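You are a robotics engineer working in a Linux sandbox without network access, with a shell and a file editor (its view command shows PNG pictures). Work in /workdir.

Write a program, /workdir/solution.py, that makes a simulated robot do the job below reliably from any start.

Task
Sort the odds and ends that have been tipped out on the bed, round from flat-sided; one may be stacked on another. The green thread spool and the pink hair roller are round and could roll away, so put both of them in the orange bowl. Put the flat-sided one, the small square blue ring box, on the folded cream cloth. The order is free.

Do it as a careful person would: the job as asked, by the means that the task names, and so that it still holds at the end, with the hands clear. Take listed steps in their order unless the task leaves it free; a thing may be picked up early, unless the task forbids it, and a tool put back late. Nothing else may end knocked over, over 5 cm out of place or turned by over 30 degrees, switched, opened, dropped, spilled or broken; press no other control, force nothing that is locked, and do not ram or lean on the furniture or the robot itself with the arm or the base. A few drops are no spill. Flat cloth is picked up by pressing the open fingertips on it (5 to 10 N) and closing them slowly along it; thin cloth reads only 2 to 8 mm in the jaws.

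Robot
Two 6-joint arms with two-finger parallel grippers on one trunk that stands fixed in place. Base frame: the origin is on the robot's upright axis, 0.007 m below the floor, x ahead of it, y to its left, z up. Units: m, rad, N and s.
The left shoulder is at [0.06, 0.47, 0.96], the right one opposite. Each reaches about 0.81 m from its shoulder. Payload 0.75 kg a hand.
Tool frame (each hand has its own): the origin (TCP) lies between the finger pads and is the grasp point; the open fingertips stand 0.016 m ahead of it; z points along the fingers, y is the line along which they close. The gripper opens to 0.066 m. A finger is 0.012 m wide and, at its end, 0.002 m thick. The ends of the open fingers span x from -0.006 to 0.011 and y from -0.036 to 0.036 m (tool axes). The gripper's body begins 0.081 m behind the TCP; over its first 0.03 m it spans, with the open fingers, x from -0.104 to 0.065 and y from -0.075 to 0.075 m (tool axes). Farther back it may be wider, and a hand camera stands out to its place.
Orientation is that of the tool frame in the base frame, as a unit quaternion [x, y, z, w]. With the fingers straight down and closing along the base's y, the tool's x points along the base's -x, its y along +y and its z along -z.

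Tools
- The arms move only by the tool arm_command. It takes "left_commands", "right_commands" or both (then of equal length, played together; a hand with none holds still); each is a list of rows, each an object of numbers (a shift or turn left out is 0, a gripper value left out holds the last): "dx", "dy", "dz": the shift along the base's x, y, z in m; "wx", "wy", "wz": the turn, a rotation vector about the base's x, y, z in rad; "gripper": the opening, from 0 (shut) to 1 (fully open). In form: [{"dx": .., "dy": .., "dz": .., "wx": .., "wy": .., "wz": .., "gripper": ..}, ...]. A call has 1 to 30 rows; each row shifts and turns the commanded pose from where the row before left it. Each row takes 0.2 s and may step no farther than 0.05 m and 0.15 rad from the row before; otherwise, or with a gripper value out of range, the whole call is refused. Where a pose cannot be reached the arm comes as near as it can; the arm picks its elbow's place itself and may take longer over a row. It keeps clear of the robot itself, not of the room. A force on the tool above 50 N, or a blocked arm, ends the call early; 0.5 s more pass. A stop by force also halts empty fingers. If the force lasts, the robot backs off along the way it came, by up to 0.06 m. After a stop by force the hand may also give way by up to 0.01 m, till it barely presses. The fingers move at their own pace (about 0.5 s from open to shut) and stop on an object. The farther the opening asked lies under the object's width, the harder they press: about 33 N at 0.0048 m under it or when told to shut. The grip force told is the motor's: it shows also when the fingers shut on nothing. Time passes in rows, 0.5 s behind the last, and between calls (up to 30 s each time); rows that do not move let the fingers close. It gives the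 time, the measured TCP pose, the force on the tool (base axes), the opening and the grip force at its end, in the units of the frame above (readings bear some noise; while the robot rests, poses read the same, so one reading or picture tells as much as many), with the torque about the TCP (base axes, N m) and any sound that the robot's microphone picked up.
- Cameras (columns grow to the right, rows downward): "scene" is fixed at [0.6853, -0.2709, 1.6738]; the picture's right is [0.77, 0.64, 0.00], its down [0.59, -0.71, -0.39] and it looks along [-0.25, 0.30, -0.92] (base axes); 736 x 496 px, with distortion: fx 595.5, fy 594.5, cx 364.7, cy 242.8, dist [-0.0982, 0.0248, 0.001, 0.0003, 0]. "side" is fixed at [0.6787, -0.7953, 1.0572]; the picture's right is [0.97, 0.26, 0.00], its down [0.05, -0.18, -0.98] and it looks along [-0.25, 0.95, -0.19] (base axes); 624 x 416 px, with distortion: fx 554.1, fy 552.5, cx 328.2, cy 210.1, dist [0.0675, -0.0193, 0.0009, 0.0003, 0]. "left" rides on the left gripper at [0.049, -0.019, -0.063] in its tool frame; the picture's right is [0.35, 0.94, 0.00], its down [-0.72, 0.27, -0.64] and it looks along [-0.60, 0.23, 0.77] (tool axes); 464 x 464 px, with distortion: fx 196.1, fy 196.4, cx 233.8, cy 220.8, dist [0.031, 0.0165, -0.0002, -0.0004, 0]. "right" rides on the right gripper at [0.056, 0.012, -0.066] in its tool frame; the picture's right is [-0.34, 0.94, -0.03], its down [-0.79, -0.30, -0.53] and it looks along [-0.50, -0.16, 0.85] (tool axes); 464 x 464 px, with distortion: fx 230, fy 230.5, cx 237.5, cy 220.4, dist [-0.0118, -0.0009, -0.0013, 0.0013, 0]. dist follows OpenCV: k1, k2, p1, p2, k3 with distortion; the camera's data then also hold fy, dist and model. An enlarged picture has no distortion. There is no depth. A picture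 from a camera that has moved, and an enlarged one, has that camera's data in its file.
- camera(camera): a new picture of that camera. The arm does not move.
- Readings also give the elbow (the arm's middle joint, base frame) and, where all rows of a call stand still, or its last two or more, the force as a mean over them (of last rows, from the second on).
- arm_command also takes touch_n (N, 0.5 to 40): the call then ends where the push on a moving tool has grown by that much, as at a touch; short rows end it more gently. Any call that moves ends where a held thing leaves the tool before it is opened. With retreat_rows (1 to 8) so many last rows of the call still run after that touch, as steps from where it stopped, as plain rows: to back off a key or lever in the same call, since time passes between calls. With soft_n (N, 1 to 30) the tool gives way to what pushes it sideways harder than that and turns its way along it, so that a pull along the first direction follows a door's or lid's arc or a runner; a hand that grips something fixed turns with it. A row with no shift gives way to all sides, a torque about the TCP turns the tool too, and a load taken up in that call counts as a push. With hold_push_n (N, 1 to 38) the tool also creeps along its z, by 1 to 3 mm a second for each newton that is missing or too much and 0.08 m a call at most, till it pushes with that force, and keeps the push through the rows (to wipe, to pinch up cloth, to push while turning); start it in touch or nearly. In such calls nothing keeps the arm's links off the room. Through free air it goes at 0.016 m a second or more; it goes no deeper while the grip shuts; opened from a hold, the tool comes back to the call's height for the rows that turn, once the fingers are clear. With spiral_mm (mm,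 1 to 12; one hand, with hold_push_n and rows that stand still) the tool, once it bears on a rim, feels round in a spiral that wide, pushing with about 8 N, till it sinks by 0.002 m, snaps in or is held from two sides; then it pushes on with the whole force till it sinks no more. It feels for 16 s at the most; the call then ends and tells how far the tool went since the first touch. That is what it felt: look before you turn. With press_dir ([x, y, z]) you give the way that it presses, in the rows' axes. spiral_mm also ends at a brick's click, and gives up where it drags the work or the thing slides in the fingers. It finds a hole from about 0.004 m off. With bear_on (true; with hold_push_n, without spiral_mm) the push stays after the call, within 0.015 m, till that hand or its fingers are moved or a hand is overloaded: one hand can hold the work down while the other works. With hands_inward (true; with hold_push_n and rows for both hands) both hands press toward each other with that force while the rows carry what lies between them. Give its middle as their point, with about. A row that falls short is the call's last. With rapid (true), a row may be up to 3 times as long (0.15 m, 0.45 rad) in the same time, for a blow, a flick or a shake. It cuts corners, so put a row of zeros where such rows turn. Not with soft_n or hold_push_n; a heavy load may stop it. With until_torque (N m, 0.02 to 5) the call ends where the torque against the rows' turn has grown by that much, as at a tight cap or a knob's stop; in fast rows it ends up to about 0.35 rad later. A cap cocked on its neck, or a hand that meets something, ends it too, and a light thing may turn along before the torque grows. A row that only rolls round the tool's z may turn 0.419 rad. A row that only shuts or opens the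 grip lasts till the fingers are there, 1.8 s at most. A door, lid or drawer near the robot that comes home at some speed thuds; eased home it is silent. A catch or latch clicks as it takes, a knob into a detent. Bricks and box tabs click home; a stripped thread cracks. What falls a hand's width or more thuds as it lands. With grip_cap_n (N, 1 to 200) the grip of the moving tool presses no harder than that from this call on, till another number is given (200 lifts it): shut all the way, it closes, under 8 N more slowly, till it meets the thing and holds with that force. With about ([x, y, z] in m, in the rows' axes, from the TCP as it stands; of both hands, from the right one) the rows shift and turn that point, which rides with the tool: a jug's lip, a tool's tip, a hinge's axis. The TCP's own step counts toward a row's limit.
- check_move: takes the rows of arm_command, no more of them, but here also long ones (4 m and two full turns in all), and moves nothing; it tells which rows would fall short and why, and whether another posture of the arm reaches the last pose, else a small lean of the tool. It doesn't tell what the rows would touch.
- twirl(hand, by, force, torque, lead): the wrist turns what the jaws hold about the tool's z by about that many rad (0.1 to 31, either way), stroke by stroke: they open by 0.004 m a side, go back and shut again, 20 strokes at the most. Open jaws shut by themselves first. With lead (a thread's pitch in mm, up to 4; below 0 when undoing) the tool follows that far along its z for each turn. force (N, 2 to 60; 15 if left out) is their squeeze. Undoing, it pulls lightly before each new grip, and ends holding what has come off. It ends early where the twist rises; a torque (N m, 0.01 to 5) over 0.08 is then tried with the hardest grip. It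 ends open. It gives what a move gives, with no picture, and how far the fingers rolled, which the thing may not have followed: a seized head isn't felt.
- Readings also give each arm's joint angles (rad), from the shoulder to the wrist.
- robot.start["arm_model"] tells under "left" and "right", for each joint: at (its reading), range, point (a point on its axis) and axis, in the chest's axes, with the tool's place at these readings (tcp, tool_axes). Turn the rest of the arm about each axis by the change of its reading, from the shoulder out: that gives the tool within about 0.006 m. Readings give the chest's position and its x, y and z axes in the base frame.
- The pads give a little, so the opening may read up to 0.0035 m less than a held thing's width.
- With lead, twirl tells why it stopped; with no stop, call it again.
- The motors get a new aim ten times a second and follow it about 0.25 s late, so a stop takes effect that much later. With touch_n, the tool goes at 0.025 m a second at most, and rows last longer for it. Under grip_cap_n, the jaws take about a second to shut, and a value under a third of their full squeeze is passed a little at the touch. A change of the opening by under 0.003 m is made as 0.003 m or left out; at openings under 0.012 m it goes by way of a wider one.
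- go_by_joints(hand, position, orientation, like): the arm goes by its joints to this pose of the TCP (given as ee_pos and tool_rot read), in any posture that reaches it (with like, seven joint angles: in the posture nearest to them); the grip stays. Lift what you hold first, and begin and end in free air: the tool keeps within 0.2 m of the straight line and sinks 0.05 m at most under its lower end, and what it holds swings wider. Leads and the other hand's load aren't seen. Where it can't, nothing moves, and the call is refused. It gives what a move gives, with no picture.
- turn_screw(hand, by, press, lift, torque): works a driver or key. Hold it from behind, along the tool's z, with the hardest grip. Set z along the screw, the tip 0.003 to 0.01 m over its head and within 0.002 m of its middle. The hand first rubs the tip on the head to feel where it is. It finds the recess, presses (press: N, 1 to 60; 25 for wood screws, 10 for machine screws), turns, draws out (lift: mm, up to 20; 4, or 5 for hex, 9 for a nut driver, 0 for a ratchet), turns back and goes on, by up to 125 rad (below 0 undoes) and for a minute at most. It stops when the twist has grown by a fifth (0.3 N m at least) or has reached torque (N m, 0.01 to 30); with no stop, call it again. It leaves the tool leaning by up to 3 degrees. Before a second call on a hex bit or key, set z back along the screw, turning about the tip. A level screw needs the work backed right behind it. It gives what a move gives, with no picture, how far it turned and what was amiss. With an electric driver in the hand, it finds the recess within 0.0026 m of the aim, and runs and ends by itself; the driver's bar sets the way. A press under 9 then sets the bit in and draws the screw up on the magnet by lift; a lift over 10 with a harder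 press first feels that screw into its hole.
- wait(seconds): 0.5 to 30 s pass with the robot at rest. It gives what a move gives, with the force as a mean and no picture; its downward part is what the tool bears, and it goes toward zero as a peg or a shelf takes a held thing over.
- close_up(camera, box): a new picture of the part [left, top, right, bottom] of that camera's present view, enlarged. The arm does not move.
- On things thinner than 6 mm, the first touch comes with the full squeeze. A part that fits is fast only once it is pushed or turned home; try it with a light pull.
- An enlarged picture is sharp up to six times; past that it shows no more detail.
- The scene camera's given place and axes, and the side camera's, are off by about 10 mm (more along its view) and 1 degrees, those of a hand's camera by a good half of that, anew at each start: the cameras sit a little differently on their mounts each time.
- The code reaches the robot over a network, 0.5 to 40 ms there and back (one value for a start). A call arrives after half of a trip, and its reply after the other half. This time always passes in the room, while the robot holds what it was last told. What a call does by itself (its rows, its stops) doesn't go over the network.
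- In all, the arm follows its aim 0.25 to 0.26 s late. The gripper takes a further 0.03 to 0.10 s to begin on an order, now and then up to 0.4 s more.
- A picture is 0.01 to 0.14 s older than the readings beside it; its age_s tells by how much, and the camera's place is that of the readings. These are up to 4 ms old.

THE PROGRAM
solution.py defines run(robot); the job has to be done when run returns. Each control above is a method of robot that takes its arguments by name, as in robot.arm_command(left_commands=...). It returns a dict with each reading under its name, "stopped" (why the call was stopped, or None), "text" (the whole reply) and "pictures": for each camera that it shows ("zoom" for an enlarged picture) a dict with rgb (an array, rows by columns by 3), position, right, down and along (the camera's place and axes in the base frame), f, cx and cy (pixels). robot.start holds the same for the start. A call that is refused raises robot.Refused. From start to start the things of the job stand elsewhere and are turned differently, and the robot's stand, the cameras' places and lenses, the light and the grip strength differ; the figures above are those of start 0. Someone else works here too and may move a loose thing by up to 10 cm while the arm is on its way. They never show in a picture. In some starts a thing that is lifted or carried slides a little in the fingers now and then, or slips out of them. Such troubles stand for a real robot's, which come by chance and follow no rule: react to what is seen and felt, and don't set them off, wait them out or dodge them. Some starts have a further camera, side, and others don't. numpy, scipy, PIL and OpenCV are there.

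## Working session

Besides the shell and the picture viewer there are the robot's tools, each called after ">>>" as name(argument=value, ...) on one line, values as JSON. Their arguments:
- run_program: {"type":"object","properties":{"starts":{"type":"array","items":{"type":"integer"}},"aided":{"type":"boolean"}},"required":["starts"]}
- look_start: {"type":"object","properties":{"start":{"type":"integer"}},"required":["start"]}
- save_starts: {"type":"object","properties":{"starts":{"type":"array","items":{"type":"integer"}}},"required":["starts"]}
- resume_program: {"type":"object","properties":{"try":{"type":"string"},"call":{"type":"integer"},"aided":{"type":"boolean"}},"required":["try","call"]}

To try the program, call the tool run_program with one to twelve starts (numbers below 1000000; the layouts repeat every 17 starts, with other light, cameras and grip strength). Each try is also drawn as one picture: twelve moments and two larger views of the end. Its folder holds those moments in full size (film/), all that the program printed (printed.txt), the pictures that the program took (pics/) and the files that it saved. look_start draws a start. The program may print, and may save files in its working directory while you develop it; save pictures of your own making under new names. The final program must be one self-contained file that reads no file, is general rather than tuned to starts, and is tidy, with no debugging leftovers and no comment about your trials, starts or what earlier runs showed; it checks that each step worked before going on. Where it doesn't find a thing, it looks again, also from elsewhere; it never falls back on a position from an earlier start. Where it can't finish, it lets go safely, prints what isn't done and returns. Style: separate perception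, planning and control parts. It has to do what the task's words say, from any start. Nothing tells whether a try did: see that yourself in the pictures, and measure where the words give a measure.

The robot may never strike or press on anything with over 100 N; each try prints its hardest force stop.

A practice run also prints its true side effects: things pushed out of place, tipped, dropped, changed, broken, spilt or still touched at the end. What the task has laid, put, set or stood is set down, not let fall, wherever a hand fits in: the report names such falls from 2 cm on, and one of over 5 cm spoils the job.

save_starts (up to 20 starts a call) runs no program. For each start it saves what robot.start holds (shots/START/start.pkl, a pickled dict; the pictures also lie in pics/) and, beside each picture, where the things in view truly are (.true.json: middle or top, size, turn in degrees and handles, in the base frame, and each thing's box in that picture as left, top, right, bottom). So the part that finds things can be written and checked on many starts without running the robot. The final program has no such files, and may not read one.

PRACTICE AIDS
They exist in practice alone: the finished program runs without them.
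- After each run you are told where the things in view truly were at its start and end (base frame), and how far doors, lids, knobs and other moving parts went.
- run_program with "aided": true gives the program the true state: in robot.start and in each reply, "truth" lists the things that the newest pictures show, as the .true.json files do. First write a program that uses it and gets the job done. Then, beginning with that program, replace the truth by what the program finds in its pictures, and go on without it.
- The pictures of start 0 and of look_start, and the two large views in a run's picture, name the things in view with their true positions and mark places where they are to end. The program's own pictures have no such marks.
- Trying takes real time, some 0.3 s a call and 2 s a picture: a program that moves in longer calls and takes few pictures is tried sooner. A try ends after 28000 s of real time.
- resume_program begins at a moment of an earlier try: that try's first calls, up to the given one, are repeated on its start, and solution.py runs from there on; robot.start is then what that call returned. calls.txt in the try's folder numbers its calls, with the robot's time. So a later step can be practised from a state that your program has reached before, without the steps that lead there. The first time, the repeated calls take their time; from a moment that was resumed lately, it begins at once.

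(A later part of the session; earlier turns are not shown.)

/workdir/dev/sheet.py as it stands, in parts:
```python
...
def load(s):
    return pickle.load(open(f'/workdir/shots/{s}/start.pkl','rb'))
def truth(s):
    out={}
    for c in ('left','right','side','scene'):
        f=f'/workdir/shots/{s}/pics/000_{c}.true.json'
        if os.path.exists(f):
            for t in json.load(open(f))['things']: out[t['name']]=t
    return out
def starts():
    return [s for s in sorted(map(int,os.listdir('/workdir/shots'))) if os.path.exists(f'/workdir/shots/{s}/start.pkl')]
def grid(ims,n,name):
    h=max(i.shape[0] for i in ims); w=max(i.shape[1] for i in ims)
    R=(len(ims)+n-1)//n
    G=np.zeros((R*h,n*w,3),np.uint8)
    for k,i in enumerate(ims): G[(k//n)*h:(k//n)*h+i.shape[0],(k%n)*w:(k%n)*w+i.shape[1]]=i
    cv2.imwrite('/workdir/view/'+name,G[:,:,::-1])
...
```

>>> run_program(starts=[0,3], aided=true)

```text
start 0: the program ran to its end; ended at 25 s after 48 calls; force stops 0; side effects: none; picture: runs/003_start0/film.png
truly, at the start (base frame, m): thread spool middle [0.552, 0.019, 0.785], turned 6.0 degrees; drip bowl middle [0.607, -0.213, 0.74], turned 4.0 degrees; hair roller middle [0.549, -0.044, 0.744], turned -41.0 degrees; ring box middle [0.551, 0.02, 0.729], turned 3.0 degrees; polishing cloth middle [0.577, 0.212, 0.72], turned 3.0 degrees; ring box lid middle [0.55, 0.019, 0.749], turned to -0.0 degrees (shut 0.0, open 100.0)
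truly, at the end (base frame, m): thread spool middle [0.552, 0.019, 0.785], turned 6.0 degrees; drip bowl middle [0.607, -0.213, 0.74], turned 4.0 degrees; hair roller middle [0.549, -0.044, 0.744], turned -41.0 degrees; ring box middle [0.551, 0.02, 0.729], turned 3.0 degrees; polishing cloth middle [0.577, 0.212, 0.72], turned 3.0 degrees; ring box lid middle [0.55, 0.019, 0.749], turned to -0.0 degrees (shut 0.0, open 100.0); cork middle [0.638, -0.072, 0.715], turned -9.0 degrees
truly, parts that move: ring box lid turns from 0 (shut) to 100 (open) degrees: -0 at the start, -0 to -0 on the way, -0 at the end
0.4636, -0.0691, 0.9245]
right_tool_rot: [-0.366, 0.876, 0.126, 0.287]
right_ft_force: [12.0, 13.6, -3.6]
right_mean force: [12.45, 12.26, -3.78]
right_ft_torque: [0.2, -0.23, -0.03]
right_opening: 0.066
right_finger_force: 0.1
right_joint angles: [0.775, 0.422, 0.0, 1.576, 0.045, 0.508, -0.051]
right_elbow: [0.187, -0.3462, 1.2091]
chest position: [-0.0001, 0.0003, 0.9599]
chest axes: [[1.0, 0.0, 0.0], [0.0, 1.0, 0.0], [0.0, 0.0, 1.0]]
right err mm [ -3.5  -2.7 -14.4] deg [-0.7  2.   0.9] [12.2, 9.6, -4.2] None 21.3 [] 1.0
right err mm [-6.7 -6.7 -2.1] deg [0.  1.  0.7] [-9.6, -7.5, 4.1] None 22.5 [] 1.0
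right err mm [-5.7 -6.5 -2.2] deg [0.  1.  0.7] [-10.6, -8.9, 5.2] None 23.5 [] 0.8
{'position': array([ 0.4417, -0.1372,  0.8231]), 'right': array([-0.4905,  0.8379,  0.2394]), 'down': array([0.4408, 0.0016, 0.8976]), 'along': array([ 0.7518,  0.5457, -0.3701]), 'f': 351.9, 'cx': 213.1, 'cy': 263.0, 'age_s': 0.038, 'rgb': (464, 464, 3)}
{'stopped': None, 'text': 'right hand would fall short: row 2, 3 (row 2: joint 2 at its end (1 is at the shoulder); short by 0.047 m and 0.0 rad; no clear posture reaches the last pose from here)', 'right hand would fall short': 'row 2, 3 (row 2: joint 2 at its end (1 is at the shoulder); short by 0.047 m and 0.0 rad; no clear posture reaches the last pose from here)', 'truth': [{'name': 'thread spool', 'centre': [0.552, 0.019, 0.785], 'size': [0.027, 0.027, 0.056], 'yaw': 6.0, 'tilt': 4, 'foot_top_z': [0.756, 0.814]}, {'name': 'drip bowl', 'centre': [0.607, -0.213, 0.74], 'size': [0.16, 0.156, 0.091], 'yaw': 4.0, 'tilt': 7, 'foot_top_z': [0.681, 0.798]}, {'name': 'hair roller', 'centre': [0.549, -0.044, 0.744], 'size': [0.032, 0.032, 0.06], 'yaw': -41.0, 'tilt': 4, 'foot_top_z': [0.712, 0.775]}, {'name': 'ring box', 'centre': [0.551, 0.02, 0.729], 'size': [0.05, 0.05, 0.025], 'yaw': 3.0, 'tilt': 4, 'foot_top_z': [0.715, 0.743]}, {'name': 'polishing cloth', 'centre': [0.577, 0.212, 0.72], 'size': [0.142, 0.162, 0.012], 'yaw': 3.0, 'tilt': 7, 'foot_top_z': [0.703, 0.737]}, {'name': 'ring box lid', 'centre': [0.55, 0.019, 0.749], 'handles': [[0.552, -0.009, 0.744]], 'moves': 'turns', 'axis': [-1.0, -0.06, -0.07], 'pivot': [0.549, 0.046, 0.741], 'now': -0.0, 'shut_open': [0.0, 100.0]}, {'name': 'cork', 'centre': [0.638, -0.072, 0.715], 'size': [0.022, 0.022, 0.022], 'yaw': -9.0, 'tilt': 3, 'foot_top_z': [0.703, 0.726]}], 'pictures': {}}
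right err mm [ -1.9  -1.3 -12.9] deg [-0.2  1.5  0.9] [10.9, 8.3, -5.0] None 25.0 [] 1.2

start 3: the program ran to its end; ended at 24 s after 48 calls; force stops 0; side effects: none; picture: runs/003_start3/film.png
truly, at the start (base frame, m): thread spool middle [0.397, -0.135, 0.781], turned -4.0 degrees; drip bowl middle [0.413, -0.369, 0.736], turned -15.0 degrees; hair roller middle [0.361, -0.213, 0.738], turned -106.0 degrees; ring box middle [0.398, -0.135, 0.725], turned -6.0 degrees; polishing cloth middle [0.453, 0.05, 0.717], turned -6.0 degrees; ring box lid middle [0.397, -0.136, 0.746], turned to -0.0 degrees (shut 0.0, open 100.0); cork middle [0.499, -0.224, 0.713], turned 31.0 degrees
truly, at the end (base frame, m): thread spool middle [0.397, -0.135, 0.781], turned -4.0 degrees; drip bowl middle [0.413, -0.369, 0.736], turned -15.0 degrees; hair roller middle [0.361, -0.213, 0.738], turned -106.0 degrees; ring box middle [0.398, -0.135, 0.725], turned -6.0 degrees; polishing cloth middle [0.453, 0.05, 0.717], turned -6.0 degrees; ring box lid middle [0.397, -0.136, 0.746], turned to -0.0 degrees (shut 0.0, open 100.0); cork middle [0.499, -0.224, 0.713], turned 31.0 degrees
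truly, parts that move: ring box lid turns from 0 (shut) to 100 (open) degrees: -0 at the start, -0 to -0 on the way, -0 at the end
0.1283, 1.018]
right_tool_rot: [-0.37, 0.928, 0.03, 0.038]
right_ft_force: [-3.4, -3.1, -8.9]
right_mean force: [-2.92, -3.27, -9.04]
right_ft_torque: [0.23, -0.23, 0.03]
right_opening: 0.066
right_finger_force: 0.1
right_joint angles: [0.754, 0.414, 0.0, 1.136, 0.028, 1.501, -0.007]
right_elbow: [0.1881, -0.3501, 1.2109]
chest position: [0.0003, -0.0001, 0.9602]
chest axes: [[1.0, 0.0, 0.0], [0.0, 1.0, 0.0], [0.0, 0.0, 1.0]]
stops so far: 1
right err mm [20.5  8.7 44.6] deg [ 5.3 -3.2 -1.5] [14.2, 11.2, 2.1] None 20.9 [] 1.1
right err mm [18.9  6.9 58.9] deg [ 6.5 -4.5 -1.7] [0.9, 1.8, 6.6] None 22.1 [] 1.0
right err mm [18.4  6.8 58.1] deg [ 6.6 -4.5 -1.5] [3.0, 1.8, 5.7] None 23.0 [] 0.8
{'position': array([ 0.3299, -0.2426,  0.9327]), 'right': array([-0.5107,  0.8597,  0.0064]), 'down': array([0.58  , 0.339 , 0.7408]), 'along': array([ 0.6346,  0.3821, -0.6717]), 'f': 400.4, 'cx': 189.9, 'cy': 303.5, 'age_s': 0.027, 'rgb': (464, 464, 3)}
{'stopped': None, 'text': 'right hand would fall short: row 3 (row 3: joint 2 at its end (1 is at the shoulder); short by 0.056 m and 0.0 rad; no clear posture reaches the last pose from here)', 'right hand would fall short': 'row 3 (row 3: joint 2 at its end (1 is at the shoulder); short by 0.056 m and 0.0 rad; no clear posture reaches the last pose from here)', 'truth': [{'name': 'thread spool', 'centre': [0.397, -0.135, 0.781], 'size': [0.027, 0.027, 0.056], 'yaw': -4.0, 'tilt': 4, 'foot_top_z': [0.752, 0.81]}, {'name': 'drip bowl', 'centre': [0.413, -0.369, 0.736], 'size': [0.16, 0.156, 0.091], 'yaw': -15.0, 'tilt': 7, 'foot_top_z': [0.678, 0.794]}, {'name': 'hair roller', 'centre': [0.361, -0.213, 0.738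], 'size': [0.032, 0.032, 0.06], 'yaw': -106.0, 'tilt': 7, 'foot_top_z': [0.706, 0.77]}, {'name': 'ring box', 'centre': [0.398, -0.135, 0.725], 'size': [0.05, 0.05, 0.025], 'yaw': -6.0, 'tilt': 4, 'foot_top_z': [0.711, 0.74]}, {'name': 'polishing cloth', 'centre': [0.453, 0.05, 0.717], 'size': [0.142, 0.162, 0.012], 'yaw': -6.0, 'tilt': 7, 'foot_top_z': [0.7, 0.734]}, {'name': 'ring box lid', 'centre': [0.397, -0.136, 0.746], 'handles': [[0.394, -0.164, 0.741]], 'moves': 'turns', 'axis': [-0.99, 0.1, -0.07], 'pivot': [0.4, -0.109, 0.738], 'now': -0.0, 'shut_open': [0.0, 100.0]}, {'name': 'cork', 'centre': [0.499, -0.224, 0.713], 'size': [0.022, 0.022, 0.022], 'yaw': 31.0, 'tilt': 3, 'foot_top_z': [0.701, 0.724]}], 'pictures': {}}
right err mm [16.5  6.1 38.2] deg [ 5.2 -2.7 -1.4] [-0.5, -0.1, -7.9] None 24.4 [] 1.2
```

```bash
cd /workdir; ls runs/003_start3 runs/003_start3/*/ | tr '\n' ' '; for s in 0 3; do grep -v -e '^left' -e '^chest' -e "truth" -e "^\[{" runs/003_start$s/printed.txt | cut -c1-260 | grep -v -e '^right_[jeftm]' ; done; python3 -c "
import pickle
L=pickle.load(open('runs/003_start3/log.pkl','rb'))
for t,r in L:
    if r['stopped']: print(r['text'])
"; head -12 runs/003_start3/calls.txt | cut -c1-200
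```

```text
runs/003_start3: calls.txt film film.png log.pkl pics printed.txt solution.py  runs/003_start3/film/: 00_0s.png 01_5s.png 02_5s.png 03_11s.png 04_11s.png 05_16s.png 06_16s.png 07_21s.png 08_21s.png 09_23s.png 10_23s.png 11_24s.png  runs/003_start3/pics/: 000_left.json 000_left.png 000_right.json 000_right.png 000_scene.json 000_scene.png 000_side.json 000_side.png 002_right.json 002_right.png 004_right.json 004_right.png 006_right.json 006_right.png 007_zoom.json 007_zoom.png 008_zoom.json 008_zoom.png 009_zoom.json 009_zoom.png 012_right.json 012_right.png 014_right.json 014_right.png 016_right.json 016_right.png 018_right.json 018_right.png 020_right.json 020_right.png 023_right.json 023_right.png 025_right.json 025_right.png 027_right.json 027_right.png 029_right.json 029_right.png 031_right.json 031_right.png 033_right.json 033_right.png 036_right.json 036_right.png 038_right.json 038_right.png 040_right.json 040_right.png 044_right.json 044_right.png 046_right.json 046_right.png 048_right.json 048_right.png 049_zoom.json 049_zoom.png 050_scene.json 050_scene.png right err mm [-0.2  0.2  0. ] deg [ 0.1  0.1 -0. ] [-2.7, -1.6, -1.6] None 1.0 [] 0.9
time: 1.0
right_opening: 0.033
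right joints allow a turn about the tool's z of: [2.094, -3.84]
taken
right err mm [ 0.1 -0.3  0. ] deg [0. 0. 0.] [-2.9, -4.9, -3.7] None 2.0 [] 0.8
right err mm [ 0.6 -0.9  0. ] deg [-0.1  0.   0. ] [-3.2, -4.0, -4.1] None 3.2 [] 0.9
4.13 times; it has an f, cx and cy of its own
{'position': array([ 0.6853, -0.2709,  1.6738]), 'right': array([0.769 , 0.6392, 0.    ]), 'down': array([ 0.5887, -0.7082, -0.3898]), 'along': array([-0.2492,  0.2998, -0.9209]), 'f': 2457.5, 'cx': 150.5, 'cy': 86.4, 'age_s': 0.089, 'rgb': (499, 736, 3)}
4.12 times; it has an f, cx and cy of its own
{'position': array([ 0.6853, -0.2709,  1.6738]), 'right': array([0.769 , 0.6392, 0.    ]), 'down': array([ 0.5887, -0.7082, -0.3898]), 'along': array([-0.2492,  0.2998, -0.9209]), 'f': 2454.1, 'cx': 267.0, 'cy': -62.7, 'age_s': 0.062, 'rgb': (499, 736, 3)}
4.03 times; it has an f, cx and cy of its own
{'position': array([ 0.6853, -0.2709,  1.6738]), 'right': array([0.769 , 0.6392, 0.    ]), 'down': array([ 0.5887, -0.7082, -0.3898]), 'along': array([-0.2492,  0.2998, -0.9209]), 'f': 2397.9, 'cx': 432.6, 'cy': -499.0, 'age_s': 0.056, 'rgb': (499, 736, 3)}
right err mm [-2.8 -1.1  2.2] deg [0.3 0.7 0.3] [0.2, 1.2, 4.9] None 5.7 [] 2.0
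right err mm [-0.9 -3.6 -1.6] deg [0.2 0.7 0.5] [-9.6, -12.6, -0.9] None 6.7 [] 0.9
right err mm [-4.5 -2.3 -1.9] deg [0.1 0.8 0.8] [-11.9, -8.6, -2.4] None 8.1 [] 1.1
right err mm [-0.7 -1.7 -2.3] deg [0.1 0.9 0.6] [4.6, 4.3, 4.6] None 9.1 [] 0.8
right err mm [-3.4 -5.2 -2.8] deg [-0.1  1.   0.6] [-11.8, -10.6, 1.5] None 10.2 [] 1.2
right err mm [-2.4 -5.2 -3.5] deg [-0.2  1.1  0.6] [-11.0, -11.9, 2.5] None 11.2 [] 0.8
right err mm [-2.3 -5.1 -4.8] deg [-0.1  1.   0.6] [-12.8, -11.9, 3.0] None 12.2 [] 0.9
right err mm [-1.4 -4.8 -4.9] deg [-0.1  1.   0.7] [-8.7, -9.1, 2.8] None 13.0 [] 0.6
right err mm [-1.6 -4.8 -4.7] deg [-0.1  1.   0.7] [-10.8, -12.0, 1.9] None 13.8 [] 0.6
right err mm [-4.2 -2.1 -4.6] deg [-0.1  1.   0.7] [-6.1, -6.0, 2.6] None 14.6 [] 0.6
right err mm [-2.  -1.4 -4.4] deg [0.1 0.8 0.8] [4.8, 5.5, 3.0] None 15.4 [] 0.7
right err mm [-3.  -2.1 -7.8] deg [-0.1  1.1  0.7] [7.1, 8.8, 2.2] None 16.2 [] 0.7
right err mm [ -3.6  -2.  -23.8] deg [-0.9  1.8  0.7] [12.9, 13.5, -6.1] None 17.2 [] 0.8
right err mm [  0.2   0.2 -16.8] deg [-0.5  1.6  0.8] [11.4, 12.0, -3.1] None 18.6 [] 1.2
time: 18.6
right_opening: 0.066
right joints allow a turn about the tool's z of: [3.142, -2.967]
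time: 20.2
right_opening: 0.066
right err mm [ -3.5  -2.7 -14.4] deg [-0.7  2.   0.9] [12.2, 9.6, -4.2] None 21.3 [] 1.0
right err mm [-6.7 -6.7 -2.1] deg [0.  1.  0.7] [-9.6, -7.5, 4.1] None 22.5 [] 1.0
right err mm [-5.7 -6.5 -2.2] deg [0.  1.  0.7] [-10.6, -8.9, 5.2] None 23.5 [] 0.8
{'position': array([ 0.4417, -0.1372,  0.8231]), 'right': array([-0.4905,  0.8379,  0.2394]), 'down': array([0.4408, 0.0016, 0.8976]), 'along': array([ 0.7518,  0.5457, -0.3701]), 'f': 351.9, 'cx': 213.1, 'cy': 263.0, 'age_s': 0.038, 'rgb': (464, 464, 3)}
right err mm [ -1.9  -1.3 -12.9] deg [-0.2  1.5  0.9] [10.9, 8.3, -5.0] None 25.0 [] 1.2
right err mm [-0.1  0.1  0. ] deg [0. 0. 0.] [-0.1, 0.9, 0.6] None 1.0 [] 0.8
time: 1.0
right_opening: 0.033
right joints allow a turn about the tool's z of: [2.618, -3.316]
taken
right err mm [-0.1  0.2  0. ] deg [0. 0. 0.] [0.3, 2.2, 0.8] None 1.9 [] 0.7
right err mm [-0.2  0.4  0. ] deg [ 0.1  0.  -0. ] [1.6, 2.5, 0.8] None 3.0 [] 0.9
4.15 times; it has an f, cx and cy of its own
{'position': array([ 0.5446, -0.0084,  1.7007]), 'right': array([-0.5858,  0.8104,  0.    ]), 'down': array([ 0.7808,  0.5644, -0.2677]), 'along': array([-0.217 , -0.1568, -0.9635]), 'f': 2238.7, 'cx': 410.2, 'cy': 110.9, 'age_s': 0.103, 'rgb': (499, 736, 3)}
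4.15 times; it has an f, cx and cy of its own
{'position': array([ 0.5446, -0.0084,  1.7007]), 'right': array([-0.5858,  0.8104,  0.    ]), 'down': array([ 0.7808,  0.5644, -0.2677]), 'along': array([-0.217 , -0.1568, -0.9635]), 'f': 2238.7, 'cx': 501.9, 'cy': 252.5, 'age_s': 0.056, 'rgb': (499, 736, 3)}
4.13 times; it has an f, cx and cy of its own
{'position': array([ 0.5446, -0.0084,  1.7007]), 'right': array([-0.5858,  0.8104,  0.    ]), 'down': array([ 0.7808,  0.5644, -0.2677]), 'along': array([-0.217 , -0.1568, -0.9635]), 'f': 2227.6, 'cx': 846.7, 'cy': 356.7, 'age_s': 0.096, 'rgb': (499, 736, 3)}
right err mm [-2. -5. -0.] deg [ 0.1  0.3 -0.4] [-13.0, -15.8, -3.5] None 5.3 [] 1.8
right err mm [ 31.8 -35.7   2. ] deg [-1.2 -0.9 -4. ] [-0.2, -38.8, -4.8] None 6.2 [] 0.9
right err mm [-4.2 -0.1 -0.8] deg [-0.1  0.3 -0.2] [-16.3, -12.8, -5.3] None 7.6 [] 1.2
right err mm [ 4.9 -5.  -1.3] deg [ 0.1  0.4 -0.4] [11.3, 4.6, 10.7] None 8.5 [] 0.9
right err mm [ 9.1 -1.6 28.2] deg [ 3.4 -2.2 -0.7] [12.2, 0.2, 28.9] None 9.7 [] 1.1
right err mm [12.3  1.  49.7] deg [ 5.4 -3.8 -0.9] [4.5, -7.0, 40.5] None 10.6 [] 1.0
right err mm [16.4  2.9 57.3] deg [ 6.1 -4.5 -1.2] [3.0, -10.8, 44.8] None 11.5 [] 0.9
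right err mm [18.3  0.7 56.4] deg [ 5.9 -4.4 -1.2] [-2.0, -17.1, 42.6] None 12.3 [] 0.7
right err mm [20.4 -1.5 56.1] deg [ 5.9 -4.4 -1.2] [-2.5, -21.3, 41.8] None 13.0 [] 0.7
right err mm [16.3  2.8 55.5] deg [ 5.9 -4.3 -1.2] [-5.3, -19.1, 41.3] None 13.8 [] 0.7
right err mm [17.7  4.5 53.2] deg [ 6.  -4.2 -1.3] [6.9, -7.8, 43.3] None 14.5 [] 0.7
right err mm [17.2  4.7 48.9] deg [ 5.7 -4.  -1.4] [1.9, 2.8, 2.4] stopped in row 1 (left hand): the arm was blocked (hand on the other arm); the commanded pose is now the measured one 15.8 [] 1.2
right err mm [15.   2.6 38.6] deg [ 4.9 -3.1 -1.5] [-4.6, -4.4, -7.7] None 16.7 [] 0.9
right err mm [18.7  6.7 35.7] deg [ 4.8 -2.6 -1.4] [-2.3, -2.2, -8.4] None 18.1 [] 1.1
time: 18.1
right_opening: 0.066
right joints allow a turn about the tool's z of: [2.967, -2.967]
stops so far: 1
time: 19.6
right_opening: 0.066
stops so far: 1
right err mm [20.5  8.7 44.6] deg [ 5.3 -3.2 -1.5] [14.2, 11.2, 2.1] None 20.9 [] 1.1
right err mm [18.9  6.9 58.9] deg [ 6.5 -4.5 -1.7] [0.9, 1.8, 6.6] None 22.1 [] 1.0
right err mm [18.4  6.8 58.1] deg [ 6.6 -4.5 -1.5] [3.0, 1.8, 5.7] None 23.0 [] 0.8
{'position': array([ 0.3299, -0.2426,  0.9327]), 'right': array([-0.5107,  0.8597,  0.0064]), 'down': array([0.58  , 0.339 , 0.7408]), 'along': array([ 0.6346,  0.3821, -0.6717]), 'f': 400.4, 'cx': 189.9, 'cy': 303.5, 'age_s': 0.027, 'rgb': (464, 464, 3)}
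right err mm [16.5  6.1 38.2] deg [ 5.2 -2.7 -1.4] [-0.5, -0.1, -7.9] None 24.4 [] 1.2
time: 15.8
left_ee_pos: [0.3542, 0.0066, 0.903]
left_tool_rot: [0.003, 0.996, 0.074, -0.039]
left_ft_force: [6.4, -9.9, 2.2]
left_ft_torque: [0.02, 0.05, 0.02]
left_opening: 0.066
left_finger_force: 0.1
left_joint angles: [1.009, 0.99, 0.0, 0.497, -0.012, 1.822, 1.002]
left_elbow: [0.2109, 0.2301, 1.0749]
right_ee_pos: [0.4099, -0.1345, 0.8999]
right_tool_rot: [-0.369, 0.927, 0.033, 0.051]
right_ft_force: [1.9, 2.8, 2.4]
right_ft_torque: [-0.01, 0.36, 0.04]
right_opening: 0.066
right_finger_force: 0.1
right_joint angles: [0.754, 0.44, 0.0, 1.499, 0.028, 1.086, -0.016]
right_elbow: [0.1919, -0.346, 1.206]
right joints allow a turn about the tool's z of: [2.967, -0.698]
chest position: [0.0003, -0.0001, 0.9602]
chest axes: [[1.0, 0.0, 0.0], [0.0, 1.0, 0.0], [0.0, 0.0, 1.0]]
stops so far: 1
stopped in row 1 (left hand): the arm was blocked (hand on the other arm); the commanded pose is now the measured one
1 1.0 s arm_command
2 1.0 s camera
3 1.9 s arm_command
4 1.9 s camera
5 3.0 s arm_command
6 3.1 s camera
7 3.1 s close_up
8 3.1 s close_up
9 3.1 s close_up
10 5.3 s arm_command
11 5.3 s camera
12 6.2 s arm_command
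```

```bash
cd /workdir/dev; python3 -c "
from sheet import *
for s in starts():
    t=truth(s)
    print(s,s%17,*[(n[-5:],t[n]['centre'],t[n]['tilt']) for n in ('thread spool','hair roller','ring box')],t['ring box']['yaw'],t['ring box']['size'][0],t['drip bowl']['size'][0],'side' in load(s)['pictures']) if s>19 else 0
"
```

```text
23 6 ('spool', [0.479, -0.133, 0.783], 4) ('oller', [0.446, -0.228, 0.738], 7) ('g box', [0.48, -0.133, 0.728], 4) -2.0 0.05 0.16 True
25 8 ('spool', [0.431, -0.11, 0.772], 4) ('oller', [0.496, -0.171, 0.73], 13) ('g box', [0.431, -0.109, 0.716], 4) -6.0 0.05 0.16 True
29 12 ('spool', [0.471, -0.084, 0.773], 4) ('oller', [0.514, -0.224, 0.705], 89) ('g box', [0.472, -0.083, 0.718], 4) -4.0 0.05 0.16 True
36 2 ('spool', [0.418, -0.138, 0.787], 4) ('oller', [0.45, -0.2, 0.746], 4) ('g box', [0.419, -0.138, 0.732], 4) -7.0 0.05 0.16 True
40 6 ('spool', [0.48, -0.133, 0.783], 4) ('oller', [0.446, -0.228, 0.738], 7) ('g box', [0.48, -0.133, 0.728], 4) -2.0 0.05 0.16 True
42 8 ('spool', [0.431, -0.109, 0.772], 4) ('oller', [0.51, -0.202, 0.711], 96) ('g box', [0.431, -0.109, 0.716], 4) -6.0 0.05 0.16 True
44 10 ('spool', [0.437, 0.092, 0.78], 4) ('oller', [0.47, 0.003, 0.736], 7) ('g box', [0.437, 0.093, 0.725], 4) 39.0 0.05 0.16 True
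53 2 ('spool', [0.419, -0.138, 0.787], 4) ('oller', [0.468, -0.198, 0.747], 13) ('g box', [0.419, -0.138, 0.732], 4) -7.0 0.05 0.16 True
1001 15 ('spool', [0.486, -0.052, 0.781], 4) ('oller', [0.466, -0.13, 0.738], 7) ('g box', [0.487, -0.052, 0.725], 4) 6.0 0.05 0.16 True
1002 16 ('spool', [0.428, -0.037, 0.768], 4) ('oller', [0.417, -0.12, 0.725], 7) ('g box', [0.43, -0.036, 0.712], 4) 5.0 0.05 0.16 True
1003 0 ('spool', [0.551, 0.02, 0.785], 4) ('oller', [0.549, -0.044, 0.744], 4) ('g box', [0.552, 0.02, 0.729], 4) 3.0 0.05 0.16 True
1004 1 ('spool', [0.447, -0.082, 0.786], 4) ('oller', [0.445, -0.166, 0.743], 7) ('g box', [0.449, -0.082, 0.73], 4) 4.0 0.05 0.16 True
1005 2 ('spool', [0.419, -0.138, 0.787], 4) ('oller', [0.45, -0.201, 0.746], 4) ('g box', [0.419, -0.138, 0.732], 4) -7.0 0.05 0.16 True
1006 3 ('spool', [0.396, -0.135, 0.781], 4) ('oller', [0.369, -0.215, 0.738], 7) ('g box', [0.398, -0.135, 0.725], 4) -6.0 0.05 0.16 True
500007 3 ('spool', [0.397, -0.136, 0.781], 4) ('oller', [0.36, -0.214, 0.738], 7) ('g box', [0.398, -0.135, 0.725], 4) -6.0 0.05 0.16 True
500008 4 ('spool', [0.413, -0.121, 0.78], 4) ('oller', [0.387, -0.197, 0.738], 7) ('g box', [0.415, -0.121, 0.725], 4) -6.0 0.05 0.16 True
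500009 5 ('spool', [0.451, -0.123, 0.774], 4) ('oller', [0.453, -0.191, 0.733], 4) ('g box', [0.45, -0.121, 0.718], 4) -3.0 0.05 0.16 True
500010 6 ('spool', [0.479, -0.133, 0.783], 4) ('oller', [0.445, -0.228, 0.738], 7) ('g box', [0.48, -0.134, 0.728], 4) -2.0 0.05 0.16 True
```

```bash
cd /workdir/dev; python3 -c "
from sheet import *
print(truth(44)['drip bowl'],truth(44)['polishing cloth'],load(44)['left_ee_pos'],load(44)['right_ee_pos'])
L=pickle.load(open('../runs/003_start0/log.pkl','rb'))
ims=[list(r['pictures'].values())[0]['rgb'] for t,r in L[1:] if r.get('pictures')]
print(len(ims))
sel=[ims[i] for i in (1,6,10,11,12,22,23)]+[cv2.resize(ims[3][:,120:620],(464,464))]
sel+=[cv2.resize(ims[5][:,120:620],(464,464)),cv2.resize(load(44)['pictures']['scene']['rgb'],(464,313)),cv2.resize(load(29)['pictures']['scene']['rgb'],(464,313)),load(29)['pictures']['right']['rgb']]
grid(sel,4,'a.png')
"
```

```text
{'name': 'drip bowl', 'centre': [0.606, -0.064, 0.735], 'size': [0.16, 0.156, 0.091], 'yaw': 32.0, 'tilt': 7, 'foot_top_z': [0.677, 0.794], 'box': [260, 373, 357, 476]} {'name': 'polishing cloth', 'centre': [0.348, 0.265, 0.716], 'size': [0.142, 0.162, 0.012], 'yaw': 39.0, 'tilt': 7, 'foot_top_z': [0.699, 0.733], 'box': [376, 188, 473, 277]} [0.4375, 0.3474, 1.0469] [0.3458, -0.0735, 0.9696]
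25
```

View /workdir/view/a.png

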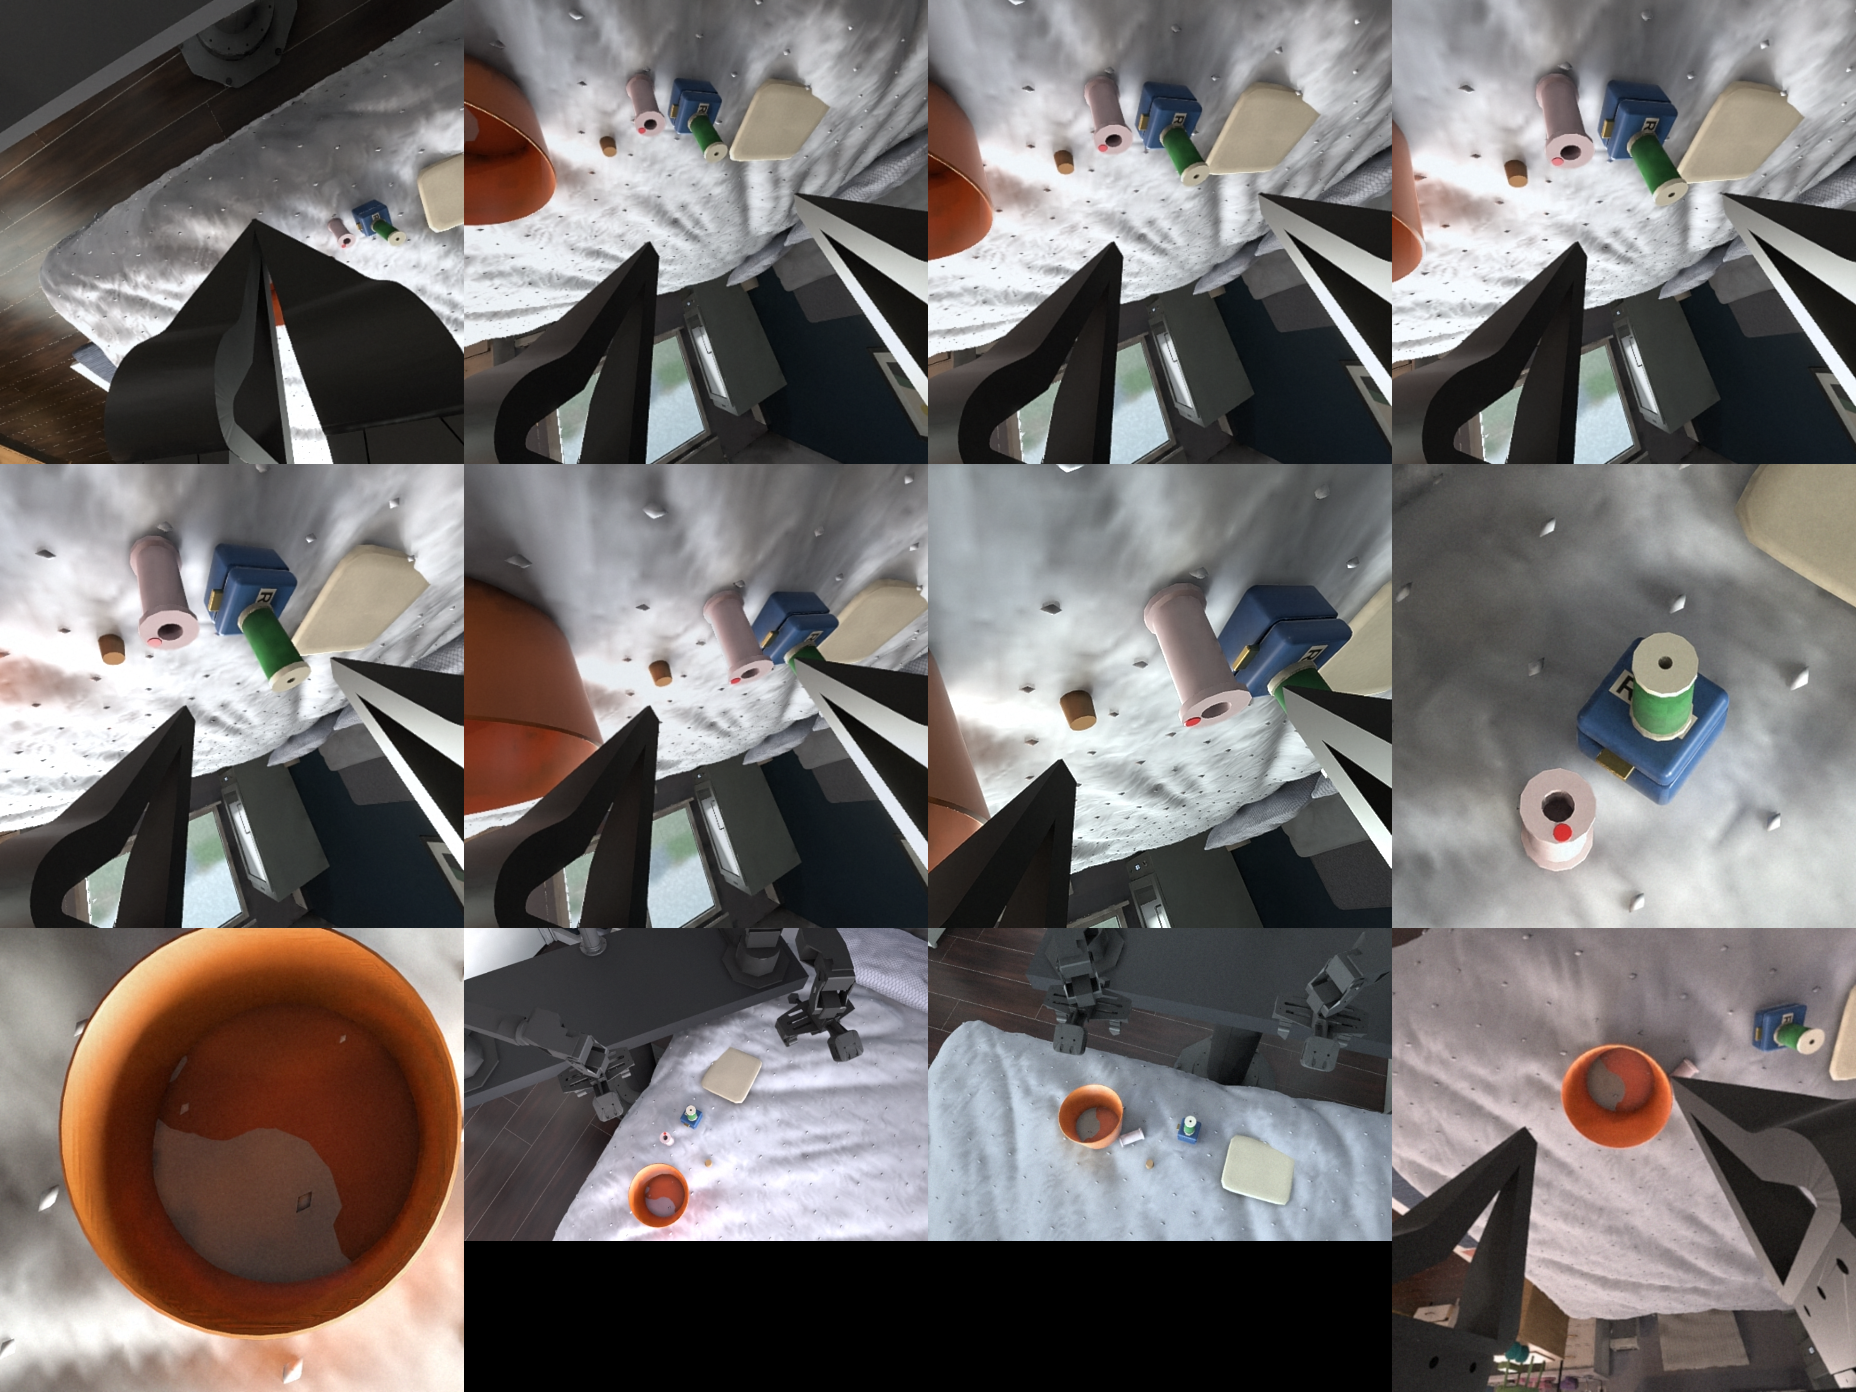

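```bash
cd /workdir/dev; cat > kin.py <<'E'
import numpy as np
from scipy.spatial.transform import Rotation as Rot
def rot(v): return Rot.from_rotvec(v).as_matrix()
class Kin:
    def __init__(s,start,h):
        m=start['arm_model'][h]; C=np.array(start['chest axes']).T; o=np.array(start['chest position'])
        s.live=[i for i,a in enumerate(m['axis']) if np.linalg.norm(a)>.5]
        s.at=np.array(m['at'])[s.live]; s.rng=np.array(m['range'])[s.live]
        s.pt=np.array(m['point'])[s.live]@C.T+o; s.ax=np.array(m['axis'])[s.live]@C.T; s.ax/=np.linalg.norm(s.ax,axis=1)[:,None]
        s.tcp=C@m['tcp']+o; s.R=Rot.from_matrix(C@np.array(m['tool_axes']).T).as_matrix()
    def fk(s,q):
        R=np.eye(3);t=np.zeros(3);A=[];P=[]
        for a,p,d in zip(s.ax,s.pt,q-s.at):
            A.append(R@a);P.append(R@p+t);Q=rot(a*d);t=t+R@(p-Q@p);R=R@Q
        p=R@s.tcp+t;A=np.array(A)
        return p,R@s.R,np.vstack([np.cross(A,p-np.array(P)).T,A.T])
    def ik(s,p,R,q):
        q=q.copy()
        for i in range(50):
            p0,R0,J=s.fk(q);e=np.r_[p-p0,Rot.from_matrix(R@R0.T).as_rotvec()]
            if np.abs(e).max()<1e-6:break
            q+=np.linalg.solve(J.T@J+1e-6*np.eye(6),J.T@e)
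        return q
E
cat > j.py <<'E'
from kin import *
import pickle,re
np.set_printoptions(precision=1,suppress=True,linewidth=200)
L=pickle.load(open('../runs/003_start0/log.pkl','rb'))
K=Kin(L[0][1],'right')
E=[l for l in open('../runs/003_start0/printed.txt') if l.startswith('right err')]
G=[r for t,r in L if t=='go'];qp=None
for l,r in zip(E,G):
    a=re.findall(r'\[([^\]]*)\]',l);dp=np.array(a[0].split(),float)/1000;dw=np.radians(np.array(a[1].split(),float))
    q=np.array(r['right_joint angles'])[K.live];p=np.array(r['right_ee_pos']);R=Rot.from_quat(r['right_tool_rot']).as_matrix()
    qm=K.ik(p,R,q);qc=K.ik(p-dp,rot(-dw)@R,q)
    if qp is not None: print('fkerr',(K.fk(q)[0]-p)*1000,'moved',np.round((qm-qp)*1000),'lag',(qm-qc)*1000)
    qp=qm
E
python3 j.py
cat > chroma.py <<'E'
from sheet import *
ims=[]
for s in [0,2,3,8,9,13,15,29,42,44,1001,1005]:
    d=load(s);t=truth(s);im=d['pictures']['scene']['rgb']
    L=np.log(cv2.GaussianBlur(im.astype(np.float32),(0,0),.7)+8)
    a=L[...,0]-L[...,1];b=L[...,1]-L[...,2]
    m=im.mean(2)>np.percentile(im.mean(2),55)
    a-=np.median(a[m]);b-=np.median(b[m])
    b2=t['hair roller']['box'];cx=(b2[0]+b2[2])//2;cy=(b2[1]+b2[3])//2
    sl=(slice(cy-75,cy+75),slice(cx-100,cx+100))
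    f=lambda x:np.repeat(np.clip(128+x*700,0,255).astype(np.uint8)[...,None],3,2)
    ims.append(np.hstack([im[sl],f(a)[sl],f(b)[sl]]))
grid(ims,3,'a.png')
E
python3 chroma.py
```

```text
fkerr [ 0.2 -0.  -0. ] moved [ 0. -0.  1. -3.  0.  0.] lag [-0.7 -0.6  0.8 -0.  -0.2 -0.7]
fkerr [-0.1  0.5 -0. ] moved [-1.  1. -1. -1.  2. -1.] lag [-2.  -0.2  0.2 -1.1  1.3 -2. ]
fkerr [ 0.5 -0.1  0.2] moved [ -104.   209.   167.    34. -1052.  -908.] lag [ -3.1  -9.6   5.4  29.9   9.4 -25. ]
fkerr [ 0.2 -0.  -0.6] moved [ 104.   11.   -5. -125.   -1.  188.] lag [-10.   -7.1  14.6  40.8  -5.  -42.9]
fkerr [-0.2  0.8  0.6] moved [-218.   -2.    3.  271.    9. -411.] lag [ -5.1  -8.7  17.2  38.2   4.8 -41.9]
fkerr [-0.1 -0.  -0.4] moved [ 107.    1.   -2. -130.   -9.  200.] lag [ -8.8   1.1   2.2  43.4   7.2 -45.4]
fkerr [ 0.2  0.1 -0.2] moved [   0.  168. -112.    2.  -53.   -2.] lag [ -9.  -10.3  22.7  45.9   1.9 -49.7]
fkerr [0.1 0.6 0.5] moved [  -0.  130. -120.   -1.   -7.   -0.] lag [ -9.9  -6.5  18.1  47.9   5.1 -52.4]
fkerr [0.  0.2 0.6] moved [  -0.  102. -101.    3.   -3.   -2.] lag [ -9.6  -5.1  21.6  47.7  -2.3 -52. ]
fkerr [ 0.  -0.  -0.4] moved [ 5.  3. -5. -5.  2.  5.] lag [-10.8  -2.1  16.2  51.7   0.  -57.8]
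fkerr [-0.3  0.5 -0.6] moved [ 6. -1.  1. -8. -0. 12.] lag [-10.5  -3.   17.3  51.5  -0.4 -57.3]
fkerr [ 0.3 -0.2 -0.7] moved [-4.  0. -1.  6.  1. -8.] lag [ -3.4  -2.9  16.6  41.4   0.3 -42.7]
fkerr [-0.1  0.3 -0.4] moved [ -2.  -0.   8.   6. -13.  -8.] lag [ -5.8   2.3   8.1  48.5  -1.1 -52.6]
fkerr [-0.2 -0.  -0.9] moved [  0.  -0.  18.   1. -11.  -0.] lag [ -5.4   6.3  10.3  48.7  -1.2 -50.6]
fkerr [-0.5  0.1 -0.8] moved [  1. -60.  65.  -7.  13.   7.] lag [ -4.1  36.9   3.7  43.   -6.9 -45.2]
fkerr [-0.3  0.4 -0.4] moved [  -5. -312.  244.    8.   60.   -9.] lag [ -8.5  31.7  -2.   50.   -3.  -53.4]
fkerr [ 0.   0.4 -0.1] moved [-107.  -73.  266.  227. -169. -306.] lag [ -9.3  23.1   4.5  68.1  13.8 -76.4]
fkerr [-0.3  0.6 -0.2] moved [  12.  211. -153.   44.  -80.  -36.] lag [ -9.4 -17.2  35.2  86.7   2.2 -94.5]
fkerr [ 0.3  0.1 -0.1] moved [   4.  131. -122.    1.  -10.    1.] lag [ -9.8 -14.8  33.   91.6   2.1 -99.7]
fkerr [-0.3  0.3 -0.4] moved [ -16. -342.  273.  -36.   80.   26.] lag [ -9.6  23.4   3.8  81.4   2.6 -89.3]
```

View /workdir/view/a.png

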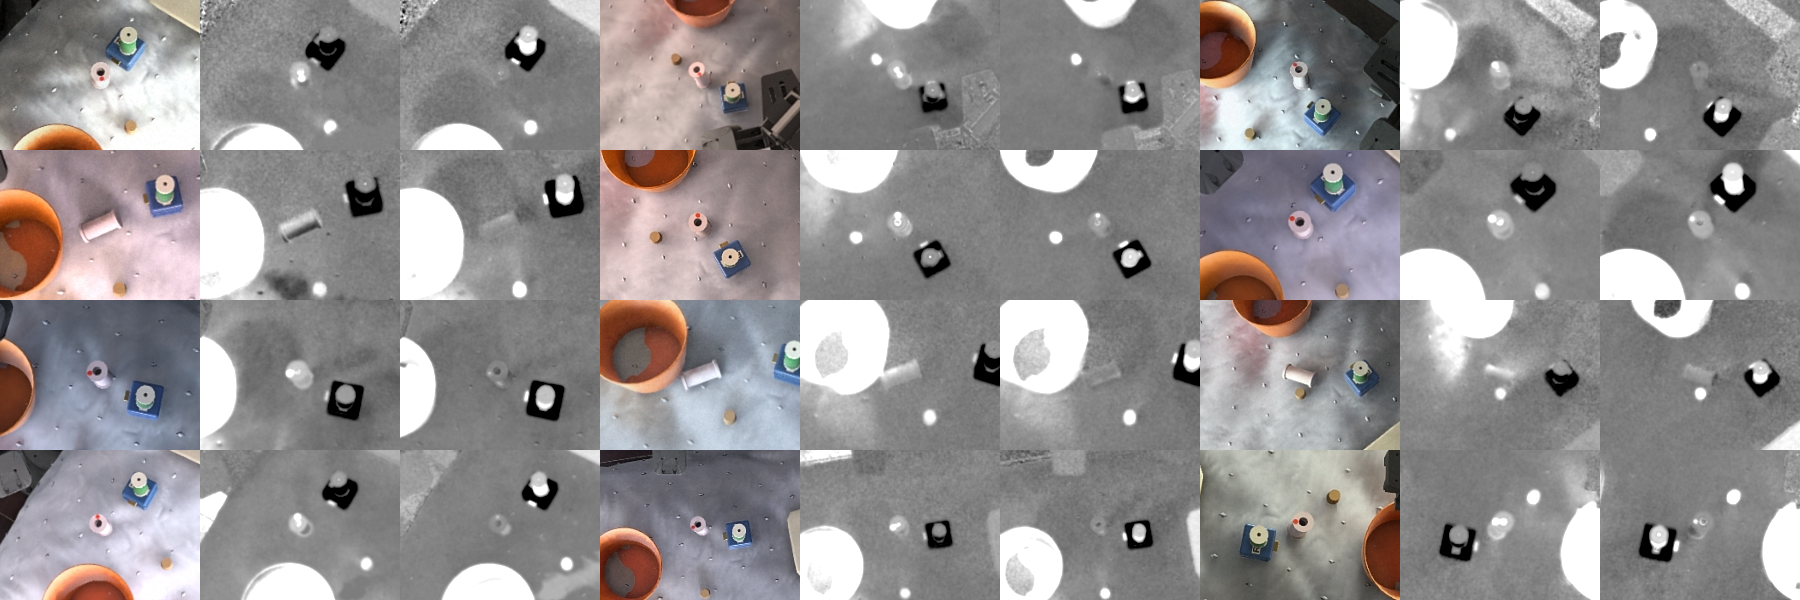

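```bash
cd /workdir; cat > solution.py <<'E'
import numpy as np, pickle, time
from scipy.spatial.transform import Rotation as Rot
LOG=[]
def run(robot):
    def rec(tag,r):
        LOG.append((tag,r)); return r
    rec('start',robot.start)
    cmd={h:(np.array(robot.start[h+'_ee_pos']),Rot.from_quat([0,1,0,0])) for h in ('left','right')}
    SH={'left':np.array([.06,.47]),'right':np.array([.06,-.47])}
    def go(h,p,R,g=None,**kw):
        p0,R0=cmd[h]; d=p-p0; w=(R*R0.inv()).as_rotvec()
        n=int(max(1,np.ceil(np.linalg.norm(d)/.03),np.ceil(np.linalg.norm(w)/.12)))
        row=dict(zip(('dx','dy','dz','wx','wy','wz'),map(float,np.r_[d,w]/n)))
        if g is not None: row['gripper']=g
        r=rec('go',robot.arm_command(**{h+'_commands':[row]*n},**kw))
        cmd[h]=(p,R); r['cmd']=(h,p,R.as_matrix())
        if r['stopped']: print(r['stopped'])
        return r
    def ori(az,tilt):
        return Rot.from_euler('z',az)*Rot.from_euler('y',-tilt)*Rot.from_quat([0,1,0,0])
    def zoom(cam,c,half,tag):
        p=robot.start['pictures'][cam]; H,W=p['rgb'].shape[:2]
        v=np.array(c)-p['position']; z=v@p['along']; u=p['cx']+p['f']*(v@p['right'])/z; w=p['cy']+p['f']*(v@p['down'])/z; k=half*p['f']/z
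        try: rec(tag,robot.close_up(camera=cam,box=[int(max(0,u-k)),int(max(0,w-k)),int(min(W,u+k)),int(min(H,w+k))]))
        except robot.Refused as e: print(e)
    for h in SH: go(h,np.r_[SH[h]+[.25,0],1.06],ori(0,0))
    r=rec('scene',robot.camera(camera='scene'))
    T={t['name']:np.array(t['centre']) for t in r['truth']}
    for n,k in (('thread spool',.07),('hair roller',.07),('drip bowl',.12),('polishing cloth',.12)): zoom('scene',T[n],k,'zoom '+n)
    def visit(h,n,ds,up=0):
        c=T[n]+[0,0,up];rad=c[:2]-SH[h]; az=np.arctan2(rad[1],rad[0]); tilt=np.arcsin(np.clip((np.linalg.norm(rad)-.57)/.2,0,.6))
        R=ori(az,tilt); z=R.as_matrix()[:,2]
        for d in ds:
            r=go(h,c-d*z,R); v=rec(f'view {h} {n} {d}',robot.camera(camera=h)); v['reading']=r
        go(h,c-ds[0]*z,R)
    visit('right','drip bowl',(.22,.15,.10))
    visit('right','thread spool',(.2,.13,.075))
    visit('right','hair roller',(.22,.13,.085))
    go('right',np.r_[SH['right']+[.25,0],1.06],ori(0,0))
    visit('left','polishing cloth',(.24,.15,.07))
    visit('left','thread spool',(.2,.13,.075))
    if 'side' in robot.start['pictures']:
        c=T['polishing cloth']+[-.03,0,.14]; v=robot.start['pictures']['side']['position']-c; a=np.arctan2(v[1],v[0])%(np.pi/2)
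        for az in (a,a-np.pi/2):
            r=go('left',c,ori(az,0)); zoom('side',c+[0,0,.08],.12,'hand'); LOG[-1][1]['reading']=r
    pickle.dump(LOG,open('log.pkl','wb'))
E
```

```text
(no output)
```

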